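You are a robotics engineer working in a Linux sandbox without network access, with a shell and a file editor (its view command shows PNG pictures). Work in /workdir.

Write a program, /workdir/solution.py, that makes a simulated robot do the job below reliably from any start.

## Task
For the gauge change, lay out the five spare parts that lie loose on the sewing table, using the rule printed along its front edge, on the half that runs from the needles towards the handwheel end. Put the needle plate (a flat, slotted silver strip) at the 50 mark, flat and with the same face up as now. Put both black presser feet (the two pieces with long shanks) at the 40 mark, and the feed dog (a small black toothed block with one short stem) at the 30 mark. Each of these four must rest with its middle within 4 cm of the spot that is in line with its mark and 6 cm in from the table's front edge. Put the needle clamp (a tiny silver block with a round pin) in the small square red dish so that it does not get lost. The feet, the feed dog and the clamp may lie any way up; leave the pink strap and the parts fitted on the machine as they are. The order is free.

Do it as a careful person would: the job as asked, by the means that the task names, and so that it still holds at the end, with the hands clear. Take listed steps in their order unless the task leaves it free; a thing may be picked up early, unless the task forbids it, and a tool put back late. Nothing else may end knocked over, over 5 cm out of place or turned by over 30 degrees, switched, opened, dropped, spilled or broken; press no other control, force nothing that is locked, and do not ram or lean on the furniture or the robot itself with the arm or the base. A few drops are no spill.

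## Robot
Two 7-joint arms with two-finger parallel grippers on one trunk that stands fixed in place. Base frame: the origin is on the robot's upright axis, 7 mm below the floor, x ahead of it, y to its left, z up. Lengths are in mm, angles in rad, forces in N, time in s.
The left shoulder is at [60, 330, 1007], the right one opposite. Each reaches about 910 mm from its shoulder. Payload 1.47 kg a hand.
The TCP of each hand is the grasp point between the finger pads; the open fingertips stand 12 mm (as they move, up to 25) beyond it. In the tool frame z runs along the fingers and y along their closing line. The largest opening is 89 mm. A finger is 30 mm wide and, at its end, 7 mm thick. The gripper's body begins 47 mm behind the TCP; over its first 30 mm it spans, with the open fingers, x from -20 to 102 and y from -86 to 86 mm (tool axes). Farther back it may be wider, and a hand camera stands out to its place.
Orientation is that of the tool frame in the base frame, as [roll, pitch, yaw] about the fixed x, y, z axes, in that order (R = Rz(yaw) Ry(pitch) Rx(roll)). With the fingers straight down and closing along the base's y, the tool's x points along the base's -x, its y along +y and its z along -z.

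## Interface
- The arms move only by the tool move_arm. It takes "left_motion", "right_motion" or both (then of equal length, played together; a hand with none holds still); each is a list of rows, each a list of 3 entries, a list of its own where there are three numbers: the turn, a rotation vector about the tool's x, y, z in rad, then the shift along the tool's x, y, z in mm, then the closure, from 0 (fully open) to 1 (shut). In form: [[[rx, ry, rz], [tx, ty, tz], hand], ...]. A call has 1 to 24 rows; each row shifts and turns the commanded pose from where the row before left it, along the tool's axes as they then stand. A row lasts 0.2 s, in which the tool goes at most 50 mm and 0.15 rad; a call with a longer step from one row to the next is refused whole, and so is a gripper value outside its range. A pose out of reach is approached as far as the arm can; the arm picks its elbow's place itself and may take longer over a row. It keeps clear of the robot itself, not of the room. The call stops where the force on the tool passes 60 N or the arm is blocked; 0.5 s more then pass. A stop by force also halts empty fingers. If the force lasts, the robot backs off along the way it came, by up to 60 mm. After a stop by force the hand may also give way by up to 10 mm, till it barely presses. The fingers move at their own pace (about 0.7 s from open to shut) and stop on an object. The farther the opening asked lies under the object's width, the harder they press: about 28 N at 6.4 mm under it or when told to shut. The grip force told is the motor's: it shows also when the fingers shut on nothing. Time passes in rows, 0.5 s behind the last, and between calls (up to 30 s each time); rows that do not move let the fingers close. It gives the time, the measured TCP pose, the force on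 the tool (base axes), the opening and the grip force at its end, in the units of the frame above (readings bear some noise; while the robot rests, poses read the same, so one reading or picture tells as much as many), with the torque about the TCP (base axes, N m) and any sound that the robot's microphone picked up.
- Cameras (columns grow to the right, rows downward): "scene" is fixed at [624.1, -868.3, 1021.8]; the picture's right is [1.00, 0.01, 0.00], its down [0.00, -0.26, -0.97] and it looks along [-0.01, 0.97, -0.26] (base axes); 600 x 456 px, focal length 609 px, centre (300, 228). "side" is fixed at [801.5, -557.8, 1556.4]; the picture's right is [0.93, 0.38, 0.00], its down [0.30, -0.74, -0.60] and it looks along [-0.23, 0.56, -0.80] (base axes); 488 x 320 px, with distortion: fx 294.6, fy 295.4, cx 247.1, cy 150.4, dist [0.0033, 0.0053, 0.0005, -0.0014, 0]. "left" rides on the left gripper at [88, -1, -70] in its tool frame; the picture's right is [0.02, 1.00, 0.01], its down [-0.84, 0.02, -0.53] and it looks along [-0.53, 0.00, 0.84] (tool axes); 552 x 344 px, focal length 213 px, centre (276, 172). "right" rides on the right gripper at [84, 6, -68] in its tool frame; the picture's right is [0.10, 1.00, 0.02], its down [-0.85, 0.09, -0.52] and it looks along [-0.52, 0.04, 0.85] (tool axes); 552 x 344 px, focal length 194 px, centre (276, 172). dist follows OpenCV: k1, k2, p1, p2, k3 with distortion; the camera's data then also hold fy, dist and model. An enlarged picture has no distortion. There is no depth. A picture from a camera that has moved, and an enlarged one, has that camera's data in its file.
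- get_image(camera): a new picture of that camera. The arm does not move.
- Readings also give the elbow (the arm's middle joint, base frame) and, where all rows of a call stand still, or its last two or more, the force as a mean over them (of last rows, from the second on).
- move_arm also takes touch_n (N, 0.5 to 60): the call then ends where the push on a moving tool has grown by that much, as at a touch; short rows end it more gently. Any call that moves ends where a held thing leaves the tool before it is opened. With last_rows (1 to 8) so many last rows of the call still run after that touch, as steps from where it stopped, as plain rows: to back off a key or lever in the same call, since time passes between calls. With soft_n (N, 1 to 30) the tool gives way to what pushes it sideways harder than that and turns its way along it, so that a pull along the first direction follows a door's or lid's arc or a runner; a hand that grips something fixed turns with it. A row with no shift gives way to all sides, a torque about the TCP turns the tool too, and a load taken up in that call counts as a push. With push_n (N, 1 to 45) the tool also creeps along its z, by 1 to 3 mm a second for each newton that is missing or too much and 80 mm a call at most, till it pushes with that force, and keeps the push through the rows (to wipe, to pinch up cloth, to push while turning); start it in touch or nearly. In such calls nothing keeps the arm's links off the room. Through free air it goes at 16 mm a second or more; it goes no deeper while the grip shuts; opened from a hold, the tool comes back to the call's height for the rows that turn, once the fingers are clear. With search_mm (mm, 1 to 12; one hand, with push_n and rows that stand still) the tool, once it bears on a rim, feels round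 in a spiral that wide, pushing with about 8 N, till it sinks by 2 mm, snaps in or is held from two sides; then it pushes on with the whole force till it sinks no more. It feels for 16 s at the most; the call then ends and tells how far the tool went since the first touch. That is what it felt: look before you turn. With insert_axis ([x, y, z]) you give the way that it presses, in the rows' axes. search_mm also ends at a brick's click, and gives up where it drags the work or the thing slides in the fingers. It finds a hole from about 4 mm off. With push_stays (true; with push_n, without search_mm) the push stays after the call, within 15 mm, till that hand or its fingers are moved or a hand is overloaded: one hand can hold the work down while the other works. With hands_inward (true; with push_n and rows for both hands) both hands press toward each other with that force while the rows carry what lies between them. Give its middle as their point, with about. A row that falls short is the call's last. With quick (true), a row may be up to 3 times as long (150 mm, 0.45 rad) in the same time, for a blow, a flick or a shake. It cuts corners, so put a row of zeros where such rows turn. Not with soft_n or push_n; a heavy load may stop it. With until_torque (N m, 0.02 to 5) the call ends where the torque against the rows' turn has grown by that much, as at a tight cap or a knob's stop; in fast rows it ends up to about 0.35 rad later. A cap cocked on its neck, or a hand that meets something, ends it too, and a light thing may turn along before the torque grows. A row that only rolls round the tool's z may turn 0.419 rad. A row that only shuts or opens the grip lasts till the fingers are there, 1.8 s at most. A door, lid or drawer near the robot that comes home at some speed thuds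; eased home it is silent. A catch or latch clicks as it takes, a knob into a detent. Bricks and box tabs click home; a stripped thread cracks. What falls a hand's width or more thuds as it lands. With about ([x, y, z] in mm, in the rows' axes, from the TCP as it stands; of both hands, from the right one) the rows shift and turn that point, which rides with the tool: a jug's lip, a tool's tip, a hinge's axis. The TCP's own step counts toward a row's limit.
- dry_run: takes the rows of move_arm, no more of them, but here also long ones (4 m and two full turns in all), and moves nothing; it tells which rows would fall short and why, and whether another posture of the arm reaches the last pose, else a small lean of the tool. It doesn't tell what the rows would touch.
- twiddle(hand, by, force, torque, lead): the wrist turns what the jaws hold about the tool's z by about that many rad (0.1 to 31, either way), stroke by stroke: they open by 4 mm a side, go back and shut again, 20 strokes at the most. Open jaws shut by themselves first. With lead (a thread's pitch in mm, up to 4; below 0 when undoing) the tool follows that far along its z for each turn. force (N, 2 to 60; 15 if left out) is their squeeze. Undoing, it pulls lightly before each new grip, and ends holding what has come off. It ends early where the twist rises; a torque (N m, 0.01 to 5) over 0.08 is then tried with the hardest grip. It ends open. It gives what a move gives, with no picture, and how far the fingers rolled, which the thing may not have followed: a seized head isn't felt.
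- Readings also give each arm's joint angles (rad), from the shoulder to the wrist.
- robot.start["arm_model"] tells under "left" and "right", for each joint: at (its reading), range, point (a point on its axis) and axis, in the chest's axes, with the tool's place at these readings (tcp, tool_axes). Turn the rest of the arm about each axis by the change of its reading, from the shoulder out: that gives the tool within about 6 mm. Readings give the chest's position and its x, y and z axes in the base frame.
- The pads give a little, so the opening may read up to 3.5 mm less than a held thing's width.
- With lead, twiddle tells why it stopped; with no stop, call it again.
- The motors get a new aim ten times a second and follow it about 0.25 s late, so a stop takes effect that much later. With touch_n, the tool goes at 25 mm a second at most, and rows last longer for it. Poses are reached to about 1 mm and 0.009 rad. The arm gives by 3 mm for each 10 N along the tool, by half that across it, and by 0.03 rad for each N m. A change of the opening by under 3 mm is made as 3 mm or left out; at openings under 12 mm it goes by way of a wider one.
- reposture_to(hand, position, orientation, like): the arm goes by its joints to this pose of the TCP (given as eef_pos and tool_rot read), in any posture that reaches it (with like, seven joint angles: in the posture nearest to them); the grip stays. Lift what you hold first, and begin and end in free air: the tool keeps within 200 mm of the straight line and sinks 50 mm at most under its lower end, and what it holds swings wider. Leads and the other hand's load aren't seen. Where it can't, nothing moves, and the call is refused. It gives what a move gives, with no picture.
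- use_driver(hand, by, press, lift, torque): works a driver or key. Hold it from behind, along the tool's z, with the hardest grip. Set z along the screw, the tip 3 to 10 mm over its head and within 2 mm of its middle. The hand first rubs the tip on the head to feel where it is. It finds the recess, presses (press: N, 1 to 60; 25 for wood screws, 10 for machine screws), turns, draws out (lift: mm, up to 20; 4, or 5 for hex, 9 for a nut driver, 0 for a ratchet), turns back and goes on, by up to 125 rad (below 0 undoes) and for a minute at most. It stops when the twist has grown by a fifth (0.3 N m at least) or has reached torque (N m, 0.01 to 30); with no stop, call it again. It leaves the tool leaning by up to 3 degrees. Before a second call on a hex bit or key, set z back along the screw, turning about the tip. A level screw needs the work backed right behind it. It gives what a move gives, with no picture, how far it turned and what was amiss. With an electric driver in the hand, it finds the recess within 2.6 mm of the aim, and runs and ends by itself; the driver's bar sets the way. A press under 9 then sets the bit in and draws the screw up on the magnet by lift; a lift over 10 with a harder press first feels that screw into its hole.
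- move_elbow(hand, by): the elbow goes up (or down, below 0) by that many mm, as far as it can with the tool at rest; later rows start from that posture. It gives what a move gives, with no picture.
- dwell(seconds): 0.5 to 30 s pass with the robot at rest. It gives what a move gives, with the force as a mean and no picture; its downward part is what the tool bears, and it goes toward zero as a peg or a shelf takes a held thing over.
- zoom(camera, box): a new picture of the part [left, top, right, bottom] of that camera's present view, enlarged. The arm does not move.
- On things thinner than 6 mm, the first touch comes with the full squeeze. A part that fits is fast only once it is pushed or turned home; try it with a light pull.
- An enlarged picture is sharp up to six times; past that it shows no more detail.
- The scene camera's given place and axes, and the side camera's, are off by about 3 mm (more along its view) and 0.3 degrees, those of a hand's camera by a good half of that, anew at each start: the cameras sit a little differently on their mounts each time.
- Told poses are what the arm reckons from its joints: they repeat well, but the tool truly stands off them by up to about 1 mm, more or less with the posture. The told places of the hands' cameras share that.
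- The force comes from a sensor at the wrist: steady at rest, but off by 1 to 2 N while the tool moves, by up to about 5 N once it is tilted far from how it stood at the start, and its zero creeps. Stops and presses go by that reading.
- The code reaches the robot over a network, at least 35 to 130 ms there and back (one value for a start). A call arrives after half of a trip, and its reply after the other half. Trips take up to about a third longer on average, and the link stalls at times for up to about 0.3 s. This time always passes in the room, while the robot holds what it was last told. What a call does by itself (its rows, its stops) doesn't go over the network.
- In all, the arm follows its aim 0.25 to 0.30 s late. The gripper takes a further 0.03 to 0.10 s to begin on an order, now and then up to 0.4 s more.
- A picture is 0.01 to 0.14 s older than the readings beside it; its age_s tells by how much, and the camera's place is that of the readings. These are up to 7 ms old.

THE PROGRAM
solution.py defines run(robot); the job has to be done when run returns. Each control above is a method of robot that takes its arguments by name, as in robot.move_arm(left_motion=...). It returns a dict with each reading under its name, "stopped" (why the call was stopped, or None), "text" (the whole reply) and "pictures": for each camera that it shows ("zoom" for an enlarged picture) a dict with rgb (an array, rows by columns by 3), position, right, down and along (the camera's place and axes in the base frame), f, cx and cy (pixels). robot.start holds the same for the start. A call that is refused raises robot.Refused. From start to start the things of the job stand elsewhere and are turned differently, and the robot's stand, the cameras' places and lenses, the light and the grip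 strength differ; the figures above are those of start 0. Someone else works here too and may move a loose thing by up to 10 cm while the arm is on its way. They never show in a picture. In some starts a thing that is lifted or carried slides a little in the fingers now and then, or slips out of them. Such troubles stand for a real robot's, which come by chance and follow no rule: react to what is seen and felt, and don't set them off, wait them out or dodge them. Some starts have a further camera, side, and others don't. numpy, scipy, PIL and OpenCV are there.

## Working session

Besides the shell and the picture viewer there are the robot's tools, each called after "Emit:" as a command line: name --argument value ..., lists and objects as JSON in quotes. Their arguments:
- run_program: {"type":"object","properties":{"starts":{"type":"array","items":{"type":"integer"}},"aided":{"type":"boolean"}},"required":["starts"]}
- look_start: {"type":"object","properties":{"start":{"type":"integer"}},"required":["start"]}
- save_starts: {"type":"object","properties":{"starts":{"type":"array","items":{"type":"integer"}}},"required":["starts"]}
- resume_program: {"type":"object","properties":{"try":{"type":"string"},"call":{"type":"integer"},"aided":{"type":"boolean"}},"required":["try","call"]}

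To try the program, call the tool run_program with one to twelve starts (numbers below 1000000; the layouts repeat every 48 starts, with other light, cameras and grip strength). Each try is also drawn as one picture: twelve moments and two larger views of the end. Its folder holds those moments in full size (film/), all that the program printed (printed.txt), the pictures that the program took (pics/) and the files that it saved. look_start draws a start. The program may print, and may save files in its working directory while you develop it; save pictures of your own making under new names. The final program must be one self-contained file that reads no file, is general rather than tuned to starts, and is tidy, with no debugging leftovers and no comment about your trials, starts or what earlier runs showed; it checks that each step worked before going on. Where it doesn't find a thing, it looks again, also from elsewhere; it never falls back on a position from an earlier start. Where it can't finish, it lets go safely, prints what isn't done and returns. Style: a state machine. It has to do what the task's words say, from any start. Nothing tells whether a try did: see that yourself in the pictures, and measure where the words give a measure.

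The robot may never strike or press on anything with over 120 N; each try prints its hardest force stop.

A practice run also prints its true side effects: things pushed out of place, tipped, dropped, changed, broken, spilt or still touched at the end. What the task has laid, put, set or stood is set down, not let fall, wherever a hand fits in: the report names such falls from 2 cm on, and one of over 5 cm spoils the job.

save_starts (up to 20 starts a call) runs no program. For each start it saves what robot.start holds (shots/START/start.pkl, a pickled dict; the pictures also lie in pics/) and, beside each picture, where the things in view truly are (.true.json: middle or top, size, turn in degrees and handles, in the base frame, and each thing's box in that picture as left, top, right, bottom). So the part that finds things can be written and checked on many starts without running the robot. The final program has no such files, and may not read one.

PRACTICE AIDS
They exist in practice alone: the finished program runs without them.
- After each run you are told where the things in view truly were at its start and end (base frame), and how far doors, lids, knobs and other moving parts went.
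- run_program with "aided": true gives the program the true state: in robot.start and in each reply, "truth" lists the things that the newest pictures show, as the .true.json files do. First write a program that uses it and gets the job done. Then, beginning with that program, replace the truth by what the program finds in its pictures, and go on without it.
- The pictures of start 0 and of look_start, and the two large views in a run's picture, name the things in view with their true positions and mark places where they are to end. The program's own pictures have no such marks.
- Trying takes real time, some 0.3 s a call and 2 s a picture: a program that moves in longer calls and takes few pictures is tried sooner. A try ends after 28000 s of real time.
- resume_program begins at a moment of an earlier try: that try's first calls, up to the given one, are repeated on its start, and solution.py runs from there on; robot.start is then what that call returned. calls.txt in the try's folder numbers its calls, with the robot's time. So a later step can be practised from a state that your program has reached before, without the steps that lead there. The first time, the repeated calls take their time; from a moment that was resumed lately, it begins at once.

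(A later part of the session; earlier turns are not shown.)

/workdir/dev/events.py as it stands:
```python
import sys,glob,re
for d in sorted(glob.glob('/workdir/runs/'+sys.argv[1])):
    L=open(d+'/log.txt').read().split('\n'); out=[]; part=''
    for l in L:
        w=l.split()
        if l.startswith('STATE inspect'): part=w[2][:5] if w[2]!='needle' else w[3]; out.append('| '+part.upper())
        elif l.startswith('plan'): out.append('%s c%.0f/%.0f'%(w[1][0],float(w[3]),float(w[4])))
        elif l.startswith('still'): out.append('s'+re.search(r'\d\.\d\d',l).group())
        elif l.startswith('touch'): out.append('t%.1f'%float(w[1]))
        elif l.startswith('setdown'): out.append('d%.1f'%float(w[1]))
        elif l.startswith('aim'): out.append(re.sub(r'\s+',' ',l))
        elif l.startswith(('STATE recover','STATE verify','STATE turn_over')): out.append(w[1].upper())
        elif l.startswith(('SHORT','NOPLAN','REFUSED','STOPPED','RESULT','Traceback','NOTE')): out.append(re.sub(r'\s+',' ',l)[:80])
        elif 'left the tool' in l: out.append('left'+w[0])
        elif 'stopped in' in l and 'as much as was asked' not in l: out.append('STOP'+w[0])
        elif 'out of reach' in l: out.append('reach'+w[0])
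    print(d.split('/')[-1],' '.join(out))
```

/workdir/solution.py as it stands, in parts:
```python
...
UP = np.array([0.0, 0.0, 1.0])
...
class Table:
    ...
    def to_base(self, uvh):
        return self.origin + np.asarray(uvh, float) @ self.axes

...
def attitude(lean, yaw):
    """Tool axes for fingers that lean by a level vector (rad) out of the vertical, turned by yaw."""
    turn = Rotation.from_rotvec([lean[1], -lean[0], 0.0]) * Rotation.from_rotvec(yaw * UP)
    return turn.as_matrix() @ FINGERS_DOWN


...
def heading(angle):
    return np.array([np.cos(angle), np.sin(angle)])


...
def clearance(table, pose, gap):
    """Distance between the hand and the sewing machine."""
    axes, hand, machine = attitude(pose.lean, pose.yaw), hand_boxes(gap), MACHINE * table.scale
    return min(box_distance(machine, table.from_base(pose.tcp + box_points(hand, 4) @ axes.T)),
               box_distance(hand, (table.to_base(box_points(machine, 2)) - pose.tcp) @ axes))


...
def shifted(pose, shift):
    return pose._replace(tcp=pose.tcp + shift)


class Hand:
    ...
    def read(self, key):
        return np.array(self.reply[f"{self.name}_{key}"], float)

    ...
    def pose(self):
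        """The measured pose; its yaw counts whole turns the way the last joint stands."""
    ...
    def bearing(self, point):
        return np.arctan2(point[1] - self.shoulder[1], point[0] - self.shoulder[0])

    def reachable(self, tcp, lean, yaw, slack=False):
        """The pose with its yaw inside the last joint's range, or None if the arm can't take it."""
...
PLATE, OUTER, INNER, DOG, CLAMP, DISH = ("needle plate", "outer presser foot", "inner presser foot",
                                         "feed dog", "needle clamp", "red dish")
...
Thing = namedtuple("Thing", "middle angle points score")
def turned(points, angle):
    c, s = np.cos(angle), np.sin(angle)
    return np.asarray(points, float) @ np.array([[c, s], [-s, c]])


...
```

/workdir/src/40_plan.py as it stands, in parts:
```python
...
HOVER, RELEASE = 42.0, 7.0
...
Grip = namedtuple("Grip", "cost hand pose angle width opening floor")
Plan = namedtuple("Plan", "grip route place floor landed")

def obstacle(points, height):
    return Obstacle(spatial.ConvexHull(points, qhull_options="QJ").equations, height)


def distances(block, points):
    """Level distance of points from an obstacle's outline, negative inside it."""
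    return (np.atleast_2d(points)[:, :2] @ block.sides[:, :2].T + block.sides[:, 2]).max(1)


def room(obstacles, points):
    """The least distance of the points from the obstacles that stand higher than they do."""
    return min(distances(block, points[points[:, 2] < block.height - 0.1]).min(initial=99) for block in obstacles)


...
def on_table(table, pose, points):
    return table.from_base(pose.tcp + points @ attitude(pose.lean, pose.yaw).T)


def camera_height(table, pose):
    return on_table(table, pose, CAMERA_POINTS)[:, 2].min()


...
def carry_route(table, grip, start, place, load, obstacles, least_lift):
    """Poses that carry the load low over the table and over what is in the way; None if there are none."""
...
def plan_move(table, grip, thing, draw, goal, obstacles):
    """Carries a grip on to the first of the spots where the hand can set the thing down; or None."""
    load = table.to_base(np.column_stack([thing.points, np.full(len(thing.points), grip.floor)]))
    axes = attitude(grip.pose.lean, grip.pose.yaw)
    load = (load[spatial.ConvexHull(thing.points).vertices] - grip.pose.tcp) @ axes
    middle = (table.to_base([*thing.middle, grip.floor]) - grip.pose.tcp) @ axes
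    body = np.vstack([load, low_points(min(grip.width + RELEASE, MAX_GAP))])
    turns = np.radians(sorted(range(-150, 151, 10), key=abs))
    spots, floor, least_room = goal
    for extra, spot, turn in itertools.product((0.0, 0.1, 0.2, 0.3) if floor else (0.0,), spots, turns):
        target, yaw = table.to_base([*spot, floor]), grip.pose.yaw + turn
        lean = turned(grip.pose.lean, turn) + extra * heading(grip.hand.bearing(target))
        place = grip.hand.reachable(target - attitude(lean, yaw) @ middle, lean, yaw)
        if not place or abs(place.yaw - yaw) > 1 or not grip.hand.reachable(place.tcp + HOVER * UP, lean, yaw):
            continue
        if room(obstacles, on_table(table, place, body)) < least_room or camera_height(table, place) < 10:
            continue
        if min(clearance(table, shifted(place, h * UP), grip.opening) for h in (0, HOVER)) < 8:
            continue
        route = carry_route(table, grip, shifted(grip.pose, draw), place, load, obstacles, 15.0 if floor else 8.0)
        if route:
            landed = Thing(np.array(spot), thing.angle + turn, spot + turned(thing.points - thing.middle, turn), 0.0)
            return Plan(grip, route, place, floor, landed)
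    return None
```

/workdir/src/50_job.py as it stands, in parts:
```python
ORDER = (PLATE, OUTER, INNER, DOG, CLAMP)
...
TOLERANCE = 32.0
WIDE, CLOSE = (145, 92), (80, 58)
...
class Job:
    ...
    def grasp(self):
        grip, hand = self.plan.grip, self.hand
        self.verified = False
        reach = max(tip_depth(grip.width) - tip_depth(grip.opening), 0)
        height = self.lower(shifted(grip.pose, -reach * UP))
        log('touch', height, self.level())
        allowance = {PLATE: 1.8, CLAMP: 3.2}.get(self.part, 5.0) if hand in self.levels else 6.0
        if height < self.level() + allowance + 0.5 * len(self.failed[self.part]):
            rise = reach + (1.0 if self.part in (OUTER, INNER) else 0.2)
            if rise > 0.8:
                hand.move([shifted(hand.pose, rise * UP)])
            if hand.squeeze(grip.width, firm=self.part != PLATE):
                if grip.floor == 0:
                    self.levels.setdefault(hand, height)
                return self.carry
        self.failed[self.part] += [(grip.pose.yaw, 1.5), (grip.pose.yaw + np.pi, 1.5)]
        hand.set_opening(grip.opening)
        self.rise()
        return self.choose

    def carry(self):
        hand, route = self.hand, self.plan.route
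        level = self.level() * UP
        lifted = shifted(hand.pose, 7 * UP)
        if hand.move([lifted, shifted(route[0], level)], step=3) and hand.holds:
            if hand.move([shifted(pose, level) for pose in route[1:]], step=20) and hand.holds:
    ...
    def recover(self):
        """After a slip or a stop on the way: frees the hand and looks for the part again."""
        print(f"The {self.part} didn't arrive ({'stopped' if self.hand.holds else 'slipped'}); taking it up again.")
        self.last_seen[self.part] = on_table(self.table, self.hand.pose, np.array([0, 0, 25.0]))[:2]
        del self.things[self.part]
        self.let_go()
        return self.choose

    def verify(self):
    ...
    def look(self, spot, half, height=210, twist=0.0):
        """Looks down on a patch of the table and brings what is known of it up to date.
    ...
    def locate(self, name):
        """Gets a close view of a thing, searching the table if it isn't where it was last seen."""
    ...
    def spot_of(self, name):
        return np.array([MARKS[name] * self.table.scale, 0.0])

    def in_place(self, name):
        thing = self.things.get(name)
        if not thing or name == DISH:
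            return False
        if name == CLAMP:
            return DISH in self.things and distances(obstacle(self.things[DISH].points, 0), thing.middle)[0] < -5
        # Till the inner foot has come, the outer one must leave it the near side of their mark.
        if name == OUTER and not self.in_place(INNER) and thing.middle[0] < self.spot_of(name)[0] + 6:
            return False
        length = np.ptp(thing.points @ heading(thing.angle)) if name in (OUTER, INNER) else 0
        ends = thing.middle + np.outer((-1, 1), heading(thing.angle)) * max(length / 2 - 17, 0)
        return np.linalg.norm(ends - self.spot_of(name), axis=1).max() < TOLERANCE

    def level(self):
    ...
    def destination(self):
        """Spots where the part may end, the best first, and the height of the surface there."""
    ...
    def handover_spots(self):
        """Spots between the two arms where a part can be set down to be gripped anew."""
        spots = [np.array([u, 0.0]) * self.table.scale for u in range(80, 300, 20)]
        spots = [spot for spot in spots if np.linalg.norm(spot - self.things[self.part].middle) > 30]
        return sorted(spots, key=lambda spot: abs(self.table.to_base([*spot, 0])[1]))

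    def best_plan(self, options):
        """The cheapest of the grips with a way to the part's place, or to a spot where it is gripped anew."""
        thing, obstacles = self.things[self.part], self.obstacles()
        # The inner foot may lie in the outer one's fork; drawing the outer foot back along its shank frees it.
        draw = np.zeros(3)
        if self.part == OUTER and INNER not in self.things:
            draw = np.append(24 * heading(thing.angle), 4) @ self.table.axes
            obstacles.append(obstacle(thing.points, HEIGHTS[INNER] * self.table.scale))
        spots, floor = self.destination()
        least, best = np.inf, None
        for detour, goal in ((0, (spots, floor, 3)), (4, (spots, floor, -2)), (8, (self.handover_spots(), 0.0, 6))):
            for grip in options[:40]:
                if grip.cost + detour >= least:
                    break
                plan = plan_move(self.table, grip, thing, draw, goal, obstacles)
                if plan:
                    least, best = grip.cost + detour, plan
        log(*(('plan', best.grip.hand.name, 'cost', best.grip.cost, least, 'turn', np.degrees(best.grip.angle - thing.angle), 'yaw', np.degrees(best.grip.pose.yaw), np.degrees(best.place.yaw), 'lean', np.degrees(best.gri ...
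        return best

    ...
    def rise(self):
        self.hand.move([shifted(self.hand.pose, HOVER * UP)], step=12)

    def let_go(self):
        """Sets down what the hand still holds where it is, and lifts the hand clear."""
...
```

```bash
cd /workdir && python3 - <<'EOF'
import re
p='src/50_job.py'; s=open(p).read()
s=s.replace('''        self.rise()
        self.last_seen[self.part] = self.plan.landed.middle
        source = self.things.pop(self.part).middle
        if self.part == OUTER and INNER not in self.things:
            self.last_seen[INNER] = source
            self.look(source, CLOSE)
        self.locate(self.part)
''','''        self.rise()
        self.note_move(self.plan.landed.middle)
        self.locate(self.part)
''')
s=s.replace('''        self.last_seen[self.part] = on_table(self.table, self.hand.pose, np.array([0, 0, 25.0]))[:2]
        del self.things[self.part]
        self.let_go()
        return self.choose
''','''        below = on_table(self.table, self.hand.pose, np.array([0, 0, 25.0]))[:2]
        self.let_go()
        self.note_move(below)
        return self.choose
''')
s=s.replace('''    def in_place(self, name):
        thing = self.things.get(name)
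        if not thing or name == DISH:
            return False
        if name == CLAMP:
            return DISH in self.things and distances(obstacle(self.things[DISH].points, 0), thing.middle)[0] < -5
        # Till the inner foot has come, the outer one must leave it the near side of their mark.
        if name == OUTER and not self.in_place(INNER) and thing.middle[0] < self.spot_of(name)[0] + 6:
            return False
        length = np.ptp(thing.points @ heading(thing.angle)) if name in (OUTER, INNER) else 0
        ends = thing.middle + np.outer((-1, 1), heading(thing.angle)) * max(length / 2 - 17, 0)
        return np.linalg.norm(ends - self.spot_of(name), axis=1).max() < TOLERANCE
''','''    def note_move(self, whereabouts):
        """The part has left its old place; if it is the outer foot, the inner one may have come to light there."""
        self.last_seen[self.part] = whereabouts
        source = self.things.pop(self.part).middle
        if self.part == OUTER and INNER not in self.things:
            self.last_seen[INNER] = source
            self.look(source, CLOSE)

    def leeway(self, name, thing):
        """By how much a part that lies so is within the bounds of its place; negative if it is outside them."""
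        if name == CLAMP:
            dish = self.things.get(DISH)
            return -distances(obstacle(dish.points, 0), thing.middle)[0] - 5 if dish else -np.inf
        offset = thing.middle - self.spot_of(name)
        length = np.ptp(thing.points @ heading(thing.angle)) if name in (OUTER, INNER) else 0
        ends = offset + np.outer((-1, 1), heading(thing.angle)) * max(length / 2 - 17, 0)
        # Till the inner foot has come, the outer one must leave it the near side of their mark.
        aside = offset[0] - 6 if name == OUTER and not self.in_place(INNER) else np.inf
        return min(TOLERANCE - np.linalg.norm(ends, axis=1).max(), aside)

    def in_place(self, name):
        return name in ORDER and name in self.things and self.leeway(name, self.things[name]) > 0
''')
s=s.replace('''        spots, floor = self.destination()
        least, best = np.inf, None
        for detour, goal in ((0, (spots, floor, 3)), (4, (spots, floor, -2)), (8, (self.handover_spots(), 0.0, 6))):
''','''        place = Goal(*self.destination(), 3, lambda landed: self.leeway(self.part, landed) > 2)
        handover = Goal(self.handover_spots(), 0.0, 6, lambda landed: True)
        least, best = np.inf, None
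        for detour, goal in ((0, place), (4, place._replace(room=-2)), (8, handover)):
''')
open(p,'w').write(s)
p='src/40_plan.py'; s=open(p).read()
s=s.replace('''Plan = namedtuple(''','''Goal = namedtuple("Goal", "spots floor room accepts")
Plan = namedtuple(''')
old=s[s.index('    spots, floor, least_room = goal\n'):]
new='''    extras, least_lift = ((0.0, 0.1, 0.2, 0.3), 15.0) if goal.floor else ((0.0,), 8.0)
    for extra, spot, turn in itertools.product(extras, goal.spots, turns):
        target, yaw = table.to_base([*spot, goal.floor]), grip.pose.yaw + turn
        lean = turned(grip.pose.lean, turn) + extra * heading(grip.hand.bearing(target))
        place = grip.hand.reachable(target - attitude(lean, yaw) @ middle, lean, yaw)
        if not place or abs(place.yaw - yaw) > 1 or not grip.hand.reachable(place.tcp + HOVER * UP, lean, yaw):
            continue
        landed = Thing(np.array(spot), thing.angle + turn, spot + turned(thing.points - thing.middle, turn), 0.0)
        if not goal.accepts(landed) or room(obstacles, on_table(table, place, body)) < goal.room:
            continue
        clear = min(clearance(table, shifted(place, h * UP), grip.opening) for h in (0, HOVER))
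        if clear < 8 or camera_height(table, place) < 10:
            continue
        route = carry_route(table, grip, shifted(grip.pose, draw), place, load, obstacles, least_lift)
        if route:
            return Plan(grip, route, place, goal.floor, landed)
    return None
'''
s=s.replace(old,new)
open(p,'w').write(s)
EOF
grep -h "^black" runs/018_start7*/log.txt | awk '{print}' | grep -E "\] \[ ?[5-9][0-9]\." | head -20
cat src/*.py dev/wrap.py dev/exp_faults.py > solution.py && python3 -c "import solution"
```

```text
black [155.4  33.9] [59.2 27.8] 1272.04 1301.25
black [155.3  32.8] [60.  29.7] 1347.86 1412.25
black [430.4  -5.9] [60.5 17.3] 1163.58 1112.75
black [431.   -5.5] [58.2 28.5] 1099.02 1014.00
black [431.5  -3.6] [54.8 17.1] 1042.49 1010.50
black [157.2  34.2] [59.7 27.8] 1283.20 1298.00
black [157.2  32.9] [59.8 30.2] 1340.39 1393.00
black [436.8  -6.3] [59.5 29. ] 1123.02 980.25
black [438.6  -6.8] [60.7 29.2] 1221.32 1142.25
black [437.7  -7.3] [58.9 18.9] 1114.54 1001.75
black [438.6  -6.6] [60.2 28.9] 1222.44 1122.25
black [137.7  30. ] [58.7 30.2] 1267.47 1027.00
black [137.5  29.2] [60.  29.5] 1326.85 1104.00
black [382.6  -7.3] [58.8 28.5] 1191.64 867.25
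black [383.7  -8.1] [59.5 29.3] 1206.63 889.50
black [383.1  -7.9] [58.7 28.5] 1111.68 813.50
black [145.2  31.6] [58.3 29.3] 1254.35 1081.00
black [145.3  30.4] [58.6 29.8] 1350.47 1221.75
black [403.3  -6.4] [57.3 27.8] 1174.38 986.50
black [403.2  -7.5] [57.2 19.3] 1069.26 892.75
```

Emit:
run_program --starts '[62,56,65]' --aided true

```text
start 62: the program ran to its end; ended at 494 s after 237 calls; force stops 0; side effects: none; picture: runs/021_start62/film.png
truly, at the start (base frame, mm): three eighths needle plate middle [678.0, 16.0, 713.0], turned -95.0 degrees; 50 cm mark of the table rule top [723.0, -272.0, 712.0], turned -84.0 degrees; three eighths outer presser foot middle [727.0, 62.0, 719.0], turned -82.0 degrees; 40 cm mark of the table rule top [712.0, -178.0, 712.0], turned -84.0 degrees; three eighths inner presser foot middle [707.0, 61.0, 726.0], turned -85.0 degrees; three eighths feed dog middle [691.0, 127.0, 716.0], turned -77.0 degrees; 30 cm mark of the table rule top [701.0, -84.0, 712.0], turned -84.0 degrees; three eighths needle clamp middle [716.0, 161.0, 715.0], turned -18.0 degrees; screw dish top [806.0, 402.0, 716.0], turned 140.0 degrees; left tension knob middle [753.0, 230.0, 818.0], turned to 0.0 degrees (shut -120.0, open 120.0); right tension knob middle [757.0, 196.0, 825.0], turned to 0.0 degrees (shut -120.0, open 120.0); thread take-up link middle [777.0, 186.0, 889.0], turned to 0.0 degrees (shut 0.0, open 52.0); stitch key middle [770.0, 152.0, 839.0], slid to -0.0 (shut 0.0, open 3.0); lamp key middle [773.0, 133.0, 839.0], slid to -0.0 (shut 0.0, open 3.0); three eighths presser foot sole middle [703.0, 61.0, 725.0], turned to 27.0 degrees (shut -4.0, open 27.0); quarter inch needle clamp middle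 [803.0, 213.0, 776.0], turned -84.0 degrees
truly, at the end (base frame, mm): three eighths needle plate middle [724.0, -271.0, 713.0], turned -95.0 degrees; 50 cm mark of the table rule top [723.0, -272.0, 712.0], turned -84.0 degrees; three eighths outer presser foot middle [717.0, -191.0, 719.0], turned -76.0 degrees; 40 cm mark of the table rule top [712.0, -178.0, 712.0], turned -84.0 degrees; three eighths inner presser foot middle [711.0, -155.0, 719.0], turned 177.0 degrees; three eighths feed dog middle [704.0, -82.0, 716.0], turned -100.0 degrees; 30 cm mark of the table rule top [701.0, -84.0, 712.0], turned -84.0 degrees; three eighths needle clamp middle [809.0, 401.0, 719.0], turned 16.0 degrees; screw dish top [806.0, 402.0, 716.0], turned 140.0 degrees; left tension knob middle [753.0, 230.0, 818.0], turned to 0.0 degrees (shut -120.0, open 120.0); three eighths presser foot sole middle [694.0, -195.0, 725.0], turned to 27.0 degrees (shut -4.0, open 27.0); screw dish middle [806.0, 402.0, 719.0], turned 140.0 degrees; right tension knob middle [757.0, 196.0, 825.0], turned to 0.0 degrees (shut -120.0, open 120.0)
truly, parts that move: left tension knob turns from -120 (shut) to 120 (open) degrees: 0 at the start, 0 to 0 on the way, 0 at the end; right tension knob turns from -120 (shut) to 120 (open) degrees: 0 at the start, 0 to 0 on the way, 0 at the end; thread take-up link turns from 0 (shut) to 52 (open) degrees: 0 at the start, 0 to 0 on the way, 0 at the end; stitch key slides from 0 (shut) to 3 (open) mm: -0 at the start, -0 to -0 on the way, -0 at the end; lamp key slides from 0 (shut) to 3 (open) mm: -0 at the start, -0 to -0 on the way, -0 at the end; three eighths presser foot sole turns from -4 (shut) to 27 (open) degrees: 27 at the start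, 27 to 27 on the way, 27 at the end; bobbin winder lever turns from 0 (shut) to 25 (open) degrees: 0 at the start, 0 to 0 on the way, 0 at the end; stitch length dial turns from -192 (shut) to 135 (open) degrees: 0 at the start, 0 to 0 on the way, 0 at the end
The outer presser foot didn't arrive (slipped); taking it up again.
The inner presser foot didn't arrive (slipped); taking it up again.
The feed dog didn't arrive (slipped); taking it up again.
The needle clamp didn't arrive (slipped); taking it up again.
All five parts are laid out.

start 56: the program ran to its end; ended at 458 s after 223 calls; force stops 0; side effects: none; picture: runs/021_start56/film.png
truly, at the start (base frame, mm): three eighths needle plate middle [628.0, -107.0, 722.0], turned 167.0 degrees; 50 cm mark of the table rule top [624.0, -368.0, 720.0], turned -94.0 degrees; three eighths outer presser foot middle [689.0, -35.0, 728.0], turned -92.0 degrees; 40 cm mark of the table rule top [630.0, -272.0, 720.0], turned -94.0 degrees; three eighths inner presser foot middle [669.0, -33.0, 735.0], turned -96.0 degrees; three eighths feed dog middle [665.0, 36.0, 724.0], turned -87.0 degrees; 30 cm mark of the table rule top [637.0, -176.0, 720.0], turned -94.0 degrees; three eighths needle clamp middle [696.0, 65.0, 724.0], turned -28.0 degrees; screw dish top [699.0, 376.0, 724.0], turned 32.0 degrees; left tension knob middle [745.0, 128.0, 828.0], turned to 0.0 degrees (shut -120.0, open 120.0); thread take-up link middle [761.0, 79.0, 900.0], turned to 0.0 degrees (shut 0.0, open 52.0); right tension knob middle [743.0, 93.0, 835.0], turned to 0.0 degrees (shut -120.0, open 120.0); stitch key middle [749.0, 47.0, 849.0], slid to -0.0 (shut 0.0, open 3.0); lamp key middle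 [747.0, 27.0, 849.0], slid to -0.0 (shut 0.0, open 3.0); quarter inch needle clamp middle [792.0, 102.0, 785.0], turned -94.0 degrees; screw dish middle [699.0, 376.0, 727.0], turned 32.0 degrees
truly, at the end (base frame, mm): three eighths needle plate middle [624.0, -368.0, 722.0], turned 167.0 degrees; 50 cm mark of the table rule top [624.0, -368.0, 720.0], turned -94.0 degrees; three eighths outer presser foot middle [634.0, -288.0, 728.0], turned -93.0 degrees; 40 cm mark of the table rule top [630.0, -272.0, 720.0], turned -94.0 degrees; three eighths inner presser foot middle [632.0, -251.0, 728.0], turned 165.0 degrees; three eighths feed dog middle [639.0, -174.0, 724.0], turned -104.0 degrees; 30 cm mark of the table rule top [637.0, -176.0, 720.0], turned -94.0 degrees; three eighths needle clamp middle [698.0, 375.0, 727.0], turned 2.0 degrees; screw dish top [700.0, 375.0, 724.0], turned 32.0 degrees; three eighths presser foot sole middle [610.0, -285.0, 733.0], turned to 27.0 degrees (shut -4.0, open 27.0); screw dish middle [700.0, 375.0, 727.0], turned 32.0 degrees; power switch middle [760.0, -497.0, 758.0], turned to -13.0 degrees (shut -13.0, open 13.0); handwheel middle [774.0, -312.0, 874.0], turned to 0.0 degrees (shut 0.0, open 360.0); speed knob middle [759.0, -435.0, 743.0], turned to 0.0 degrees (shut -70.0, open 70.0); reverse lever middle [730.0, -266.0, 786.0], turned to -0.0 degrees (shut 0.0, open 24.0); bobbin winder lever middle [775.0, -240.0, 938.0], turned to 0.0 degrees (shut 0.0, open 25.0)
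truly, parts that move: left tension knob turns from -120 (shut) to 120 (open) degrees: 0 at the start, 0 to 0 on the way, 0 at the end; thread take-up link turns from 0 (shut) to 52 (open) degrees: 0 at the start, 0 to 0 on the way, 0 at the end; right tension knob turns from -120 (shut) to 120 (open) degrees: 0 at the start, 0 to 0 on the way, 0 at the end; stitch key slides from 0 (shut) to 3 (open) mm: -0 at the start, -0 to -0 on the way, -0 at the end; lamp key slides from 0 (shut) to 3 (open) mm: -0 at the start, -0 to -0 on the way, -0 at the end; bobbin winder lever turns from 0 (shut) to 25 (open) degrees: 0 at the start, 0 to 0 on the way, 0 at the end; winder spindle turns from 0 (shut) to 360 (open) degrees: 0 at the start, 0 to 0 on the way, 0 at the end; handwheel turns from 0 (shut) to 360 (open) degrees: 0 at the start, 0 to 0 on the way, 0 at the end
The outer presser foot didn't arrive (slipped); taking it up again.
The inner presser foot didn't arrive (slipped); taking it up again.
The feed dog didn't arrive (slipped); taking it up again.
The needle clamp didn't arrive (slipped); taking it up again.
All five parts are laid out.

start 65: the program ran to its end; ended at 500 s after 247 calls; force stops 0; side effects: none; picture: runs/021_start65/film.png
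truly, at the start (base frame, mm): three eighths needle plate middle [619.0, -102.0, 792.0], turned -103.0 degrees; 50 cm mark of the table rule top [639.0, -415.0, 790.0], turned -92.0 degrees; three eighths outer presser foot middle [695.0, -50.0, 799.0], turned -90.0 degrees; 40 cm mark of the table rule top [642.0, -310.0, 790.0], turned -92.0 degrees; three eighths inner presser foot middle [673.0, -49.0, 806.0], turned -93.0 degrees; three eighths feed dog middle [665.0, 26.0, 795.0], turned -85.0 degrees; 30 cm mark of the table rule top [645.0, -206.0, 790.0], turned -92.0 degrees; three eighths needle clamp middle [698.0, 59.0, 794.0], turned -26.0 degrees; screw dish top [700.0, 361.0, 794.0], turned -53.0 degrees; thread take-up link middle [769.0, 77.0, 986.0], turned to 0.0 degrees (shut 0.0, open 52.0); right tension knob middle [748.0, 92.0, 915.0], turned to 0.0 degrees (shut -120.0, open 120.0); left tension knob middle [749.0, 130.0, 907.0], turned to 0.0 degrees (shut -120.0, open 120.0); stitch length dial middle [736.0, -201.0, 843.0], turned to 0.0 degrees (shut -192.0, open 135.0); stitch key middle [756.0, 42.0, 930.0], slid to -0.0 (shut 0.0, open 3.0); bobbin winder lever middle [798.0, -269.0, 1027.0], turned to 0.0 degrees (shut 0.0, open 25.0); reverse lever middle [750.0, -299.0, 862.0], turned to -0.0 degrees (shut 0.0, open 24.0)
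truly, at the end (base frame, mm): three eighths needle plate middle [640.0, -416.0, 792.0], turned -114.0 degrees; 50 cm mark of the table rule top [639.0, -415.0, 790.0], turned -92.0 degrees; three eighths outer presser foot middle [647.0, -325.0, 799.0], turned -86.0 degrees; 40 cm mark of the table rule top [642.0, -310.0, 790.0], turned -92.0 degrees; three eighths inner presser foot middle [643.0, -286.0, 798.0], turned 171.0 degrees; three eighths feed dog middle [646.0, -204.0, 795.0], turned -108.0 degrees; 30 cm mark of the table rule top [645.0, -206.0, 790.0], turned -92.0 degrees; three eighths needle clamp middle [712.0, 362.0, 798.0], turned -81.0 degrees; screw dish top [699.0, 360.0, 794.0], turned -52.0 degrees; three eighths presser foot sole middle [621.0, -325.0, 804.0], turned to 26.6 degrees (shut -4.0, open 27.0); screw dish middle [699.0, 360.0, 797.0], turned -52.0 degrees; handwheel middle [800.0, -347.0, 957.0], turned to 0.0 degrees (shut 0.0, open 360.0); reverse lever middle [750.0, -299.0, 862.0], turned to -0.0 degrees (shut 0.0, open 24.0); speed knob middle [789.0, -481.0, 815.0], turned to 0.0 degrees (shut -70.0, open 70.0); power switch middle [793.0, -549.0, 831.0], turned to -13.0 degrees (shut -13.0, open 13.0); bobbin winder lever middle [798.0, -269.0, 1027.0], turned to 0.0 degrees (shut 0.0, open 25.0)
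truly, parts that move: thread take-up link turns from 0 (shut) to 52 (open) degrees: 0 at the start, 0 to 0 on the way, 0 at the end; right tension knob turns from -120 (shut) to 120 (open) degrees: 0 at the start, 0 to 0 on the way, 0 at the end; left tension knob turns from -120 (shut) to 120 (open) degrees: 0 at the start, 0 to 0 on the way, 0 at the end; stitch length dial turns from -192 (shut) to 135 (open) degrees: 0 at the start, 0 to 0 on the way, 0 at the end; stitch key slides from 0 (shut) to 3 (open) mm: -0 at the start, -0 to -0 on the way, -0 at the end; bobbin winder lever turns from 0 (shut) to 25 (open) degrees: 0 at the start, 0 to 0 on the way, 0 at the end; reverse lever turns from 0 (shut) to 24 (open) degrees: -0 at the start, -0 to -0 on the way, -0 at the end; winder spindle turns from 0 (shut) to 360 (open) degrees: 0 at the start, 0 to 0 on the way, 0 at the end
The needle plate didn't arrive (slipped); taking it up again.
The outer presser foot didn't arrive (slipped); taking it up again.
The inner presser foot didn't arrive (slipped); taking it up again.
The feed dog didn't arrive (slipped); taking it up again.
The needle clamp didn't arrive (slipped); taking it up again.
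The needle clamp didn't arrive (slipped); taking it up again.
All five parts are laid out.
```

```bash
cd /workdir && python3 dev/events.py '021*' | cut -c1-200; n=$(grep -n "dish faked" runs/021_start65/log.txt | cut -d: -f1); sed -n "$n,\$p" runs/021_start65/log.txt | grep -v "^metal\|^scores\|pic " | cut -c1-230 | head -90
```

```text
021_start56 | PLATE r c0/0 s0.70 t-1.9 d-1.8 | OUTER r c1/1 s0.91 t-1.1 left#49 NOTE dropped RECOVER | OUTER r c1/1 s0.89 t-1.6 d-0.8 | INNER r c0/0 s0.64 t-1.8 NOTE dropped RECOVER | INNER r c0/0 s1.
021_start62 | PLATE r c0/0 s0.73 t1.2 d1.2 | OUTER r c1/1 s1.09 t2.2 NOTE dropped RECOVER | OUTER r c1/1 s0.77 t1.1 d1.6 | INNER r c1/1 s1.05 t1.9 NOTE dropped RECOVER | INNER r c0/0 s0.95 t1.3 d2.2 |
021_start65 | PLATE r c0/0 s0.89 t-0.9 left#40 RECOVER | PLATE r c0/0 s0.76 t-0.8 d-0.7 | OUTER r c1/1 s0.90 t-0.2 NOTE dropped RECOVER | OUTER r c1/1 s0.78 t-0.3 d0.5 | INNER r c0/0 s0.56 t-0.9 NOTE 
NOTE dish faked
plan left cost 11.27 11.27 turn -5.00 yaw 329.80 329.80 lean [13.8 -8. ] [13.8 -8. ] w 24.31 36.31 to [-310.2   74.6] lift 15.00
STATE approach needle clamp
   #217 442s l 22  [668.7, 146.6, 865.7] F [0.2, 0.5, 0.3] g 36.80 0.00 j7 [ 0.5  0.5 -0.2  2.7] el 1240 
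still needle clamp 0.41 [1.8 2.7] -0.81
STATE grasp needle clamp
   #219 446s l 21 {'touch_n': 2.5} [668.8, 146.2, 820.1] F [0.1, 0.4, 1.2] g 36.80 0.10 j7 [ 0.5  0.6 -0.2  2.7] el 1225 stopped in row 18 (left hand): the force on the tool changed by as much as was asked; the commanded pose now 
touch -2.37 0.44
     TRUE ghths needle clamp [-39.  17.   6.] -> [-40.  14.   6.] yaw -25.00 tilt 90
   #220 447s l 3  [668.7, 146.5, 820.9] F [0.3, 0.5, 0.3] g 36.80 0.10 j7 [ 0.5  0.6 -0.2  2.7] el 1225 
   #221 449s l 2  [668.7, 146.5, 820.9] F [0.1, 0.4, 0.3] g 24.00 18.80 j7 [ 0.5  0.6 -0.2  2.7] el 1225 
   #222 450s l 2  [668.6, 146.5, 820.9] F [0.1, 0.4, 0.3] g 24.00 27.00 j7 [ 0.5  0.6 -0.2  2.7] el 1225 
STATE carry needle clamp
     TRUE ghths needle clamp [-41.  13.   6.] -> [-41.  13.  16.] yaw -30.00 tilt 90
   #223 452s l 7  [668.5, 146.6, 831.0] F [0.1, 0.5, 0.0] g 24.00 27.00 j7 [ 0.5  0.6 -0.2  2.7] el 1228 
     TRUE ghths needle clamp [-41.  13.  16.] -> [-312.   71.   21.] yaw -30.00 tilt 90
   #224 457s l 22  [733.4, 416.0, 836.7] F [0.4, 0.4, 0.2] g 24.00 27.40 j7 [-0.   0.7 -0.2  2.2] el 1194 
STATE aim_at_dish needle clamp
dish [-253.4   40.5    0.7   39.6   11.5] 1.98 20
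aim [ 56.8 -34. ]
plan left cost 11.27 11.27 turn -5.00 yaw 329.80 329.80 lean [13.8 -8. ] [13.8 -8. ] w 24.31 36.31 to [-253.4   40.5] lift 15.00
STATE carry needle clamp
     TRUE ghths needle clamp [-311.   71.   22.] -> [-312.   71.   15.] yaw -30.00 tilt 90
   #226 460s l 10  [733.4, 416.4, 830.5] F [0.3, 0.6, 0.3] g 24.00 27.30 j7 [-0.   0.7 -0.2  2.2] el 1191 
     TRUE ghths needle clamp [-312.   71.   15.] -> [-257.   51.    7.] yaw -81.00 tilt 90
   #227 462s l 8  [698.7, 360.5, 838.0] F [0.3, 0.8, 0.1] g 0.00 20.30 j7 [ 0.1  0.6 -0.2  2.2] el 1225 stopped in row 8 (left hand): the held thing left the tool; the commanded pose is now the measured one
STATE recover needle clamp
   #228 463s l 2  [698.8, 360.5, 838.2] F [0.1, 0.7, 0.2] g 8.00 0.00 j7 [ 0.1  0.6 -0.2  2.2] el 1225 
   #229 465s l 6  [698.7, 360.4, 880.6] F [0.2, 0.4, 0.2] g 8.00 0.00 j7 [ 0.1  0.5 -0.2  2.3] el 1237 
STATE choose needle clamp
STATE inspect needle clamp
   #230 470s l 23  [642.6, 406.0, 902.4] F [0.2, 0.5, 0.2] g 88.80 0.00 j7 [-0.2  0.3  0.1 -0.1] el 1278 
   #232 472s l 5  [639.7, 313.0, 902.5] F [0.3, 0.5, 0.2] g 88.80 0.10 j7 [-0.1  0.2  0.1  0.1] el 1280 
dish [-254.3   38.7    0.7   39.4   11.2] 2.52 24
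found {'red dish': [-254.0, 39.0], 'needle c': [-256.0, 51.0]}
   #234 476s l 3  [650.9, 315.4, 901.6] F [0.2, 0.7, 0.4] g 88.80 0.10 j7 [-0.1  0.3  0.1  0. ] el 1276 
   #236 478s l 5  [653.5, 408.5, 902.9] F [0.1, 0.5, 0.0] g 88.80 0.10 j7 [-0.2  0.3  0.1 -0.1] el 1273 
dish [-254.5   39.     0.7   39.5   11.2] 2.20 24
found {'red dish': [-255.0, 39.0], 'needle c': [-256.0, 51.0]}
STATE choose needle clamp
STATE verify needle clamp
   #238 483s l 3  [639.8, 407.7, 913.0] F [0.3, 0.5, 0.3] g 88.80 0.20 j7 [-0.2  0.2  0.1 -0.1] el 1280 
   #240 484s l 5  [638.6, 314.1, 913.1] F [0.3, 0.7, 0.3] g 88.80 0.10 j7 [-0.1  0.2  0.1  0. ] el 1282 
dish [-254.1   38.7    0.7   39.4   11.2] 2.50 24
found {'red dish': [-254.0, 39.0], 'needle c': [-256.0, 51.0]}
   #242 490s l 10  [429.2, 477.9, 1020.5] F [0.3, 0.2, 0.2] g 88.80 0.00 j7 [-0.3 -0.3 -0.1  0. ] el 1302 
   #243 492s r 8  [589.2, -348.0, 907.8] F [-0.2, -0.2, -0.2] g 88.80 0.00 j7 [-0.5  0.1  0.5  0.1] el 1294 
   #245 494s r 5  [589.4, -254.0, 908.4] F [-0.1, -0.2, 0.1] g 88.80 0.00 j7 [-0.4  0.1  0.5  0.3] el 1294 
black [432.6  -8.3] [58.9 17.3] 1159.00 1155.00
black [315.6  -0.3] [44.6 27. ] 877.94 765.25
black [390.8  -0.7] [40.4 12.5] 456.33 472.75
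found {'outer pr': [433.0, -8.0], 'feed dog': [316.0, -0.0], 'inner pr': [391.0, -1.0], 'needle p': [522.0, 0.0]}
STATE choose needle clamp
STATE withdraw needle clamp
   #247 500s r 10  [429.1, -480.1, 1021.3] F [0.0, 0.0, -0.2] g 88.80 0.00 j7 [-0.7 -0.3  0.3 -0.1] el 1303 
RESULT OK plate 1 outer 16 inner 24 dog 2 clamp 13 calls 247
cpu 81.59
```

```bash
cd /workdir && python3 dev/final.py && python3 - <<'EOF'
import ast, collections, re
src=open('solution.py').read(); t=ast.parse(src)
loads=collections.Counter(n.id for n in ast.walk(t) if isinstance(n,ast.Name) and isinstance(n.ctx,ast.Load))
attrs=collections.Counter(n.attr for n in ast.walk(t) if isinstance(n,ast.Attribute) and isinstance(n.ctx,ast.Load))
for n in t.body:
    if isinstance(n,(ast.FunctionDef,ast.ClassDef)) and not loads[n.name]: print('unused def',n.name)
    if isinstance(n,ast.Assign):
        for m in ast.walk(n.targets[0]):
            if isinstance(m,ast.Name) and not loads[m.id]: print('unused const',m.id)
    if isinstance(n,ast.ClassDef):
        for f in n.body:
            if isinstance(f,ast.FunctionDef) and not attrs[f.name] and f.name!='__init__': print('unused method',f.name)
for f in ast.walk(t):
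    if isinstance(f,ast.FunctionDef):
        st={n.id for n in ast.walk(f) if isinstance(n,ast.Name) and isinstance(n.ctx,ast.Store)}|{a.arg for a in f.args.args}
        ld={n.id for n in ast.walk(f) if isinstance(n,ast.Name) and isinstance(n.ctx,ast.Load)}
        if st-ld-{'_','self'}: print(f.name, st-ld-{'_'})
for n in ast.walk(t):
    if isinstance(n,ast.Attribute) and isinstance(n.ctx,ast.Store) and not attrs[n.attr]: print('unused attr',n.attr)
import builtins
defined={n.id for n in ast.walk(t) if isinstance(n,ast.Name) and isinstance(n.ctx,ast.Store)}|{n.name for n in ast.walk(t) if isinstance(n,(ast.FunctionDef,ast.ClassDef))}|{n.arg for n in ast.walk(t) if isinstance(n,ast.arg)}|{(a.asname or a.name) for n in ast.walk(t) if isinstance(n,(ast.Import,ast.ImportFrom)) for a in n.names}
print('undefined', set(loads)-defined-set(dir(builtins)))
print([l for l in src.split('\n') if re.search(r'truth|open\(|pickle|start \d|trial|debug',l)])
EOF
grep -n "^\s*#" solution.py
```

```text
1284 lines; longest 123
unused def run
undefined {'trouble'}
[]
16:# ---- Frames and pictures ---------------------------------------------------------------------------
116:# ---- Arms ------------------------------------------------------------------------------------------
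335:# ---- Finding the things ----------------------------------------------------------------------------
664:# ---- Planning a move -------------------------------------------------------------------------------
741:        # Crosswise the block is a wedge; it holds better by its stem or from end to end.
767:    # Fingers that lean just slightly act as wedges on the plate's thin edge and ride up on it.
773:            # A leaning finger meets the table with one rounded corner, which must stay close to a thin part.
840:# ---- The job ---------------------------------------------------------------------------------------
889:    # States
950:            # An inner foot that is nowhere to be seen lies in the outer one; moving that again parts them.
971:        # The slanting look can miss a part; a later look from above that finds it unmoved overrules it.
1047:    # Looking
1115:    # What is known
1136:        # Till the inner foot has come, the outer one must leave it the near side of their mark.
1173:            # The feet share a mark: the first goes to its far side, the second to the side that is free.
1189:        # The inner foot may lie in the outer one's fork; drawing the outer foot back along its shank frees it.
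1206:    # Moving
```

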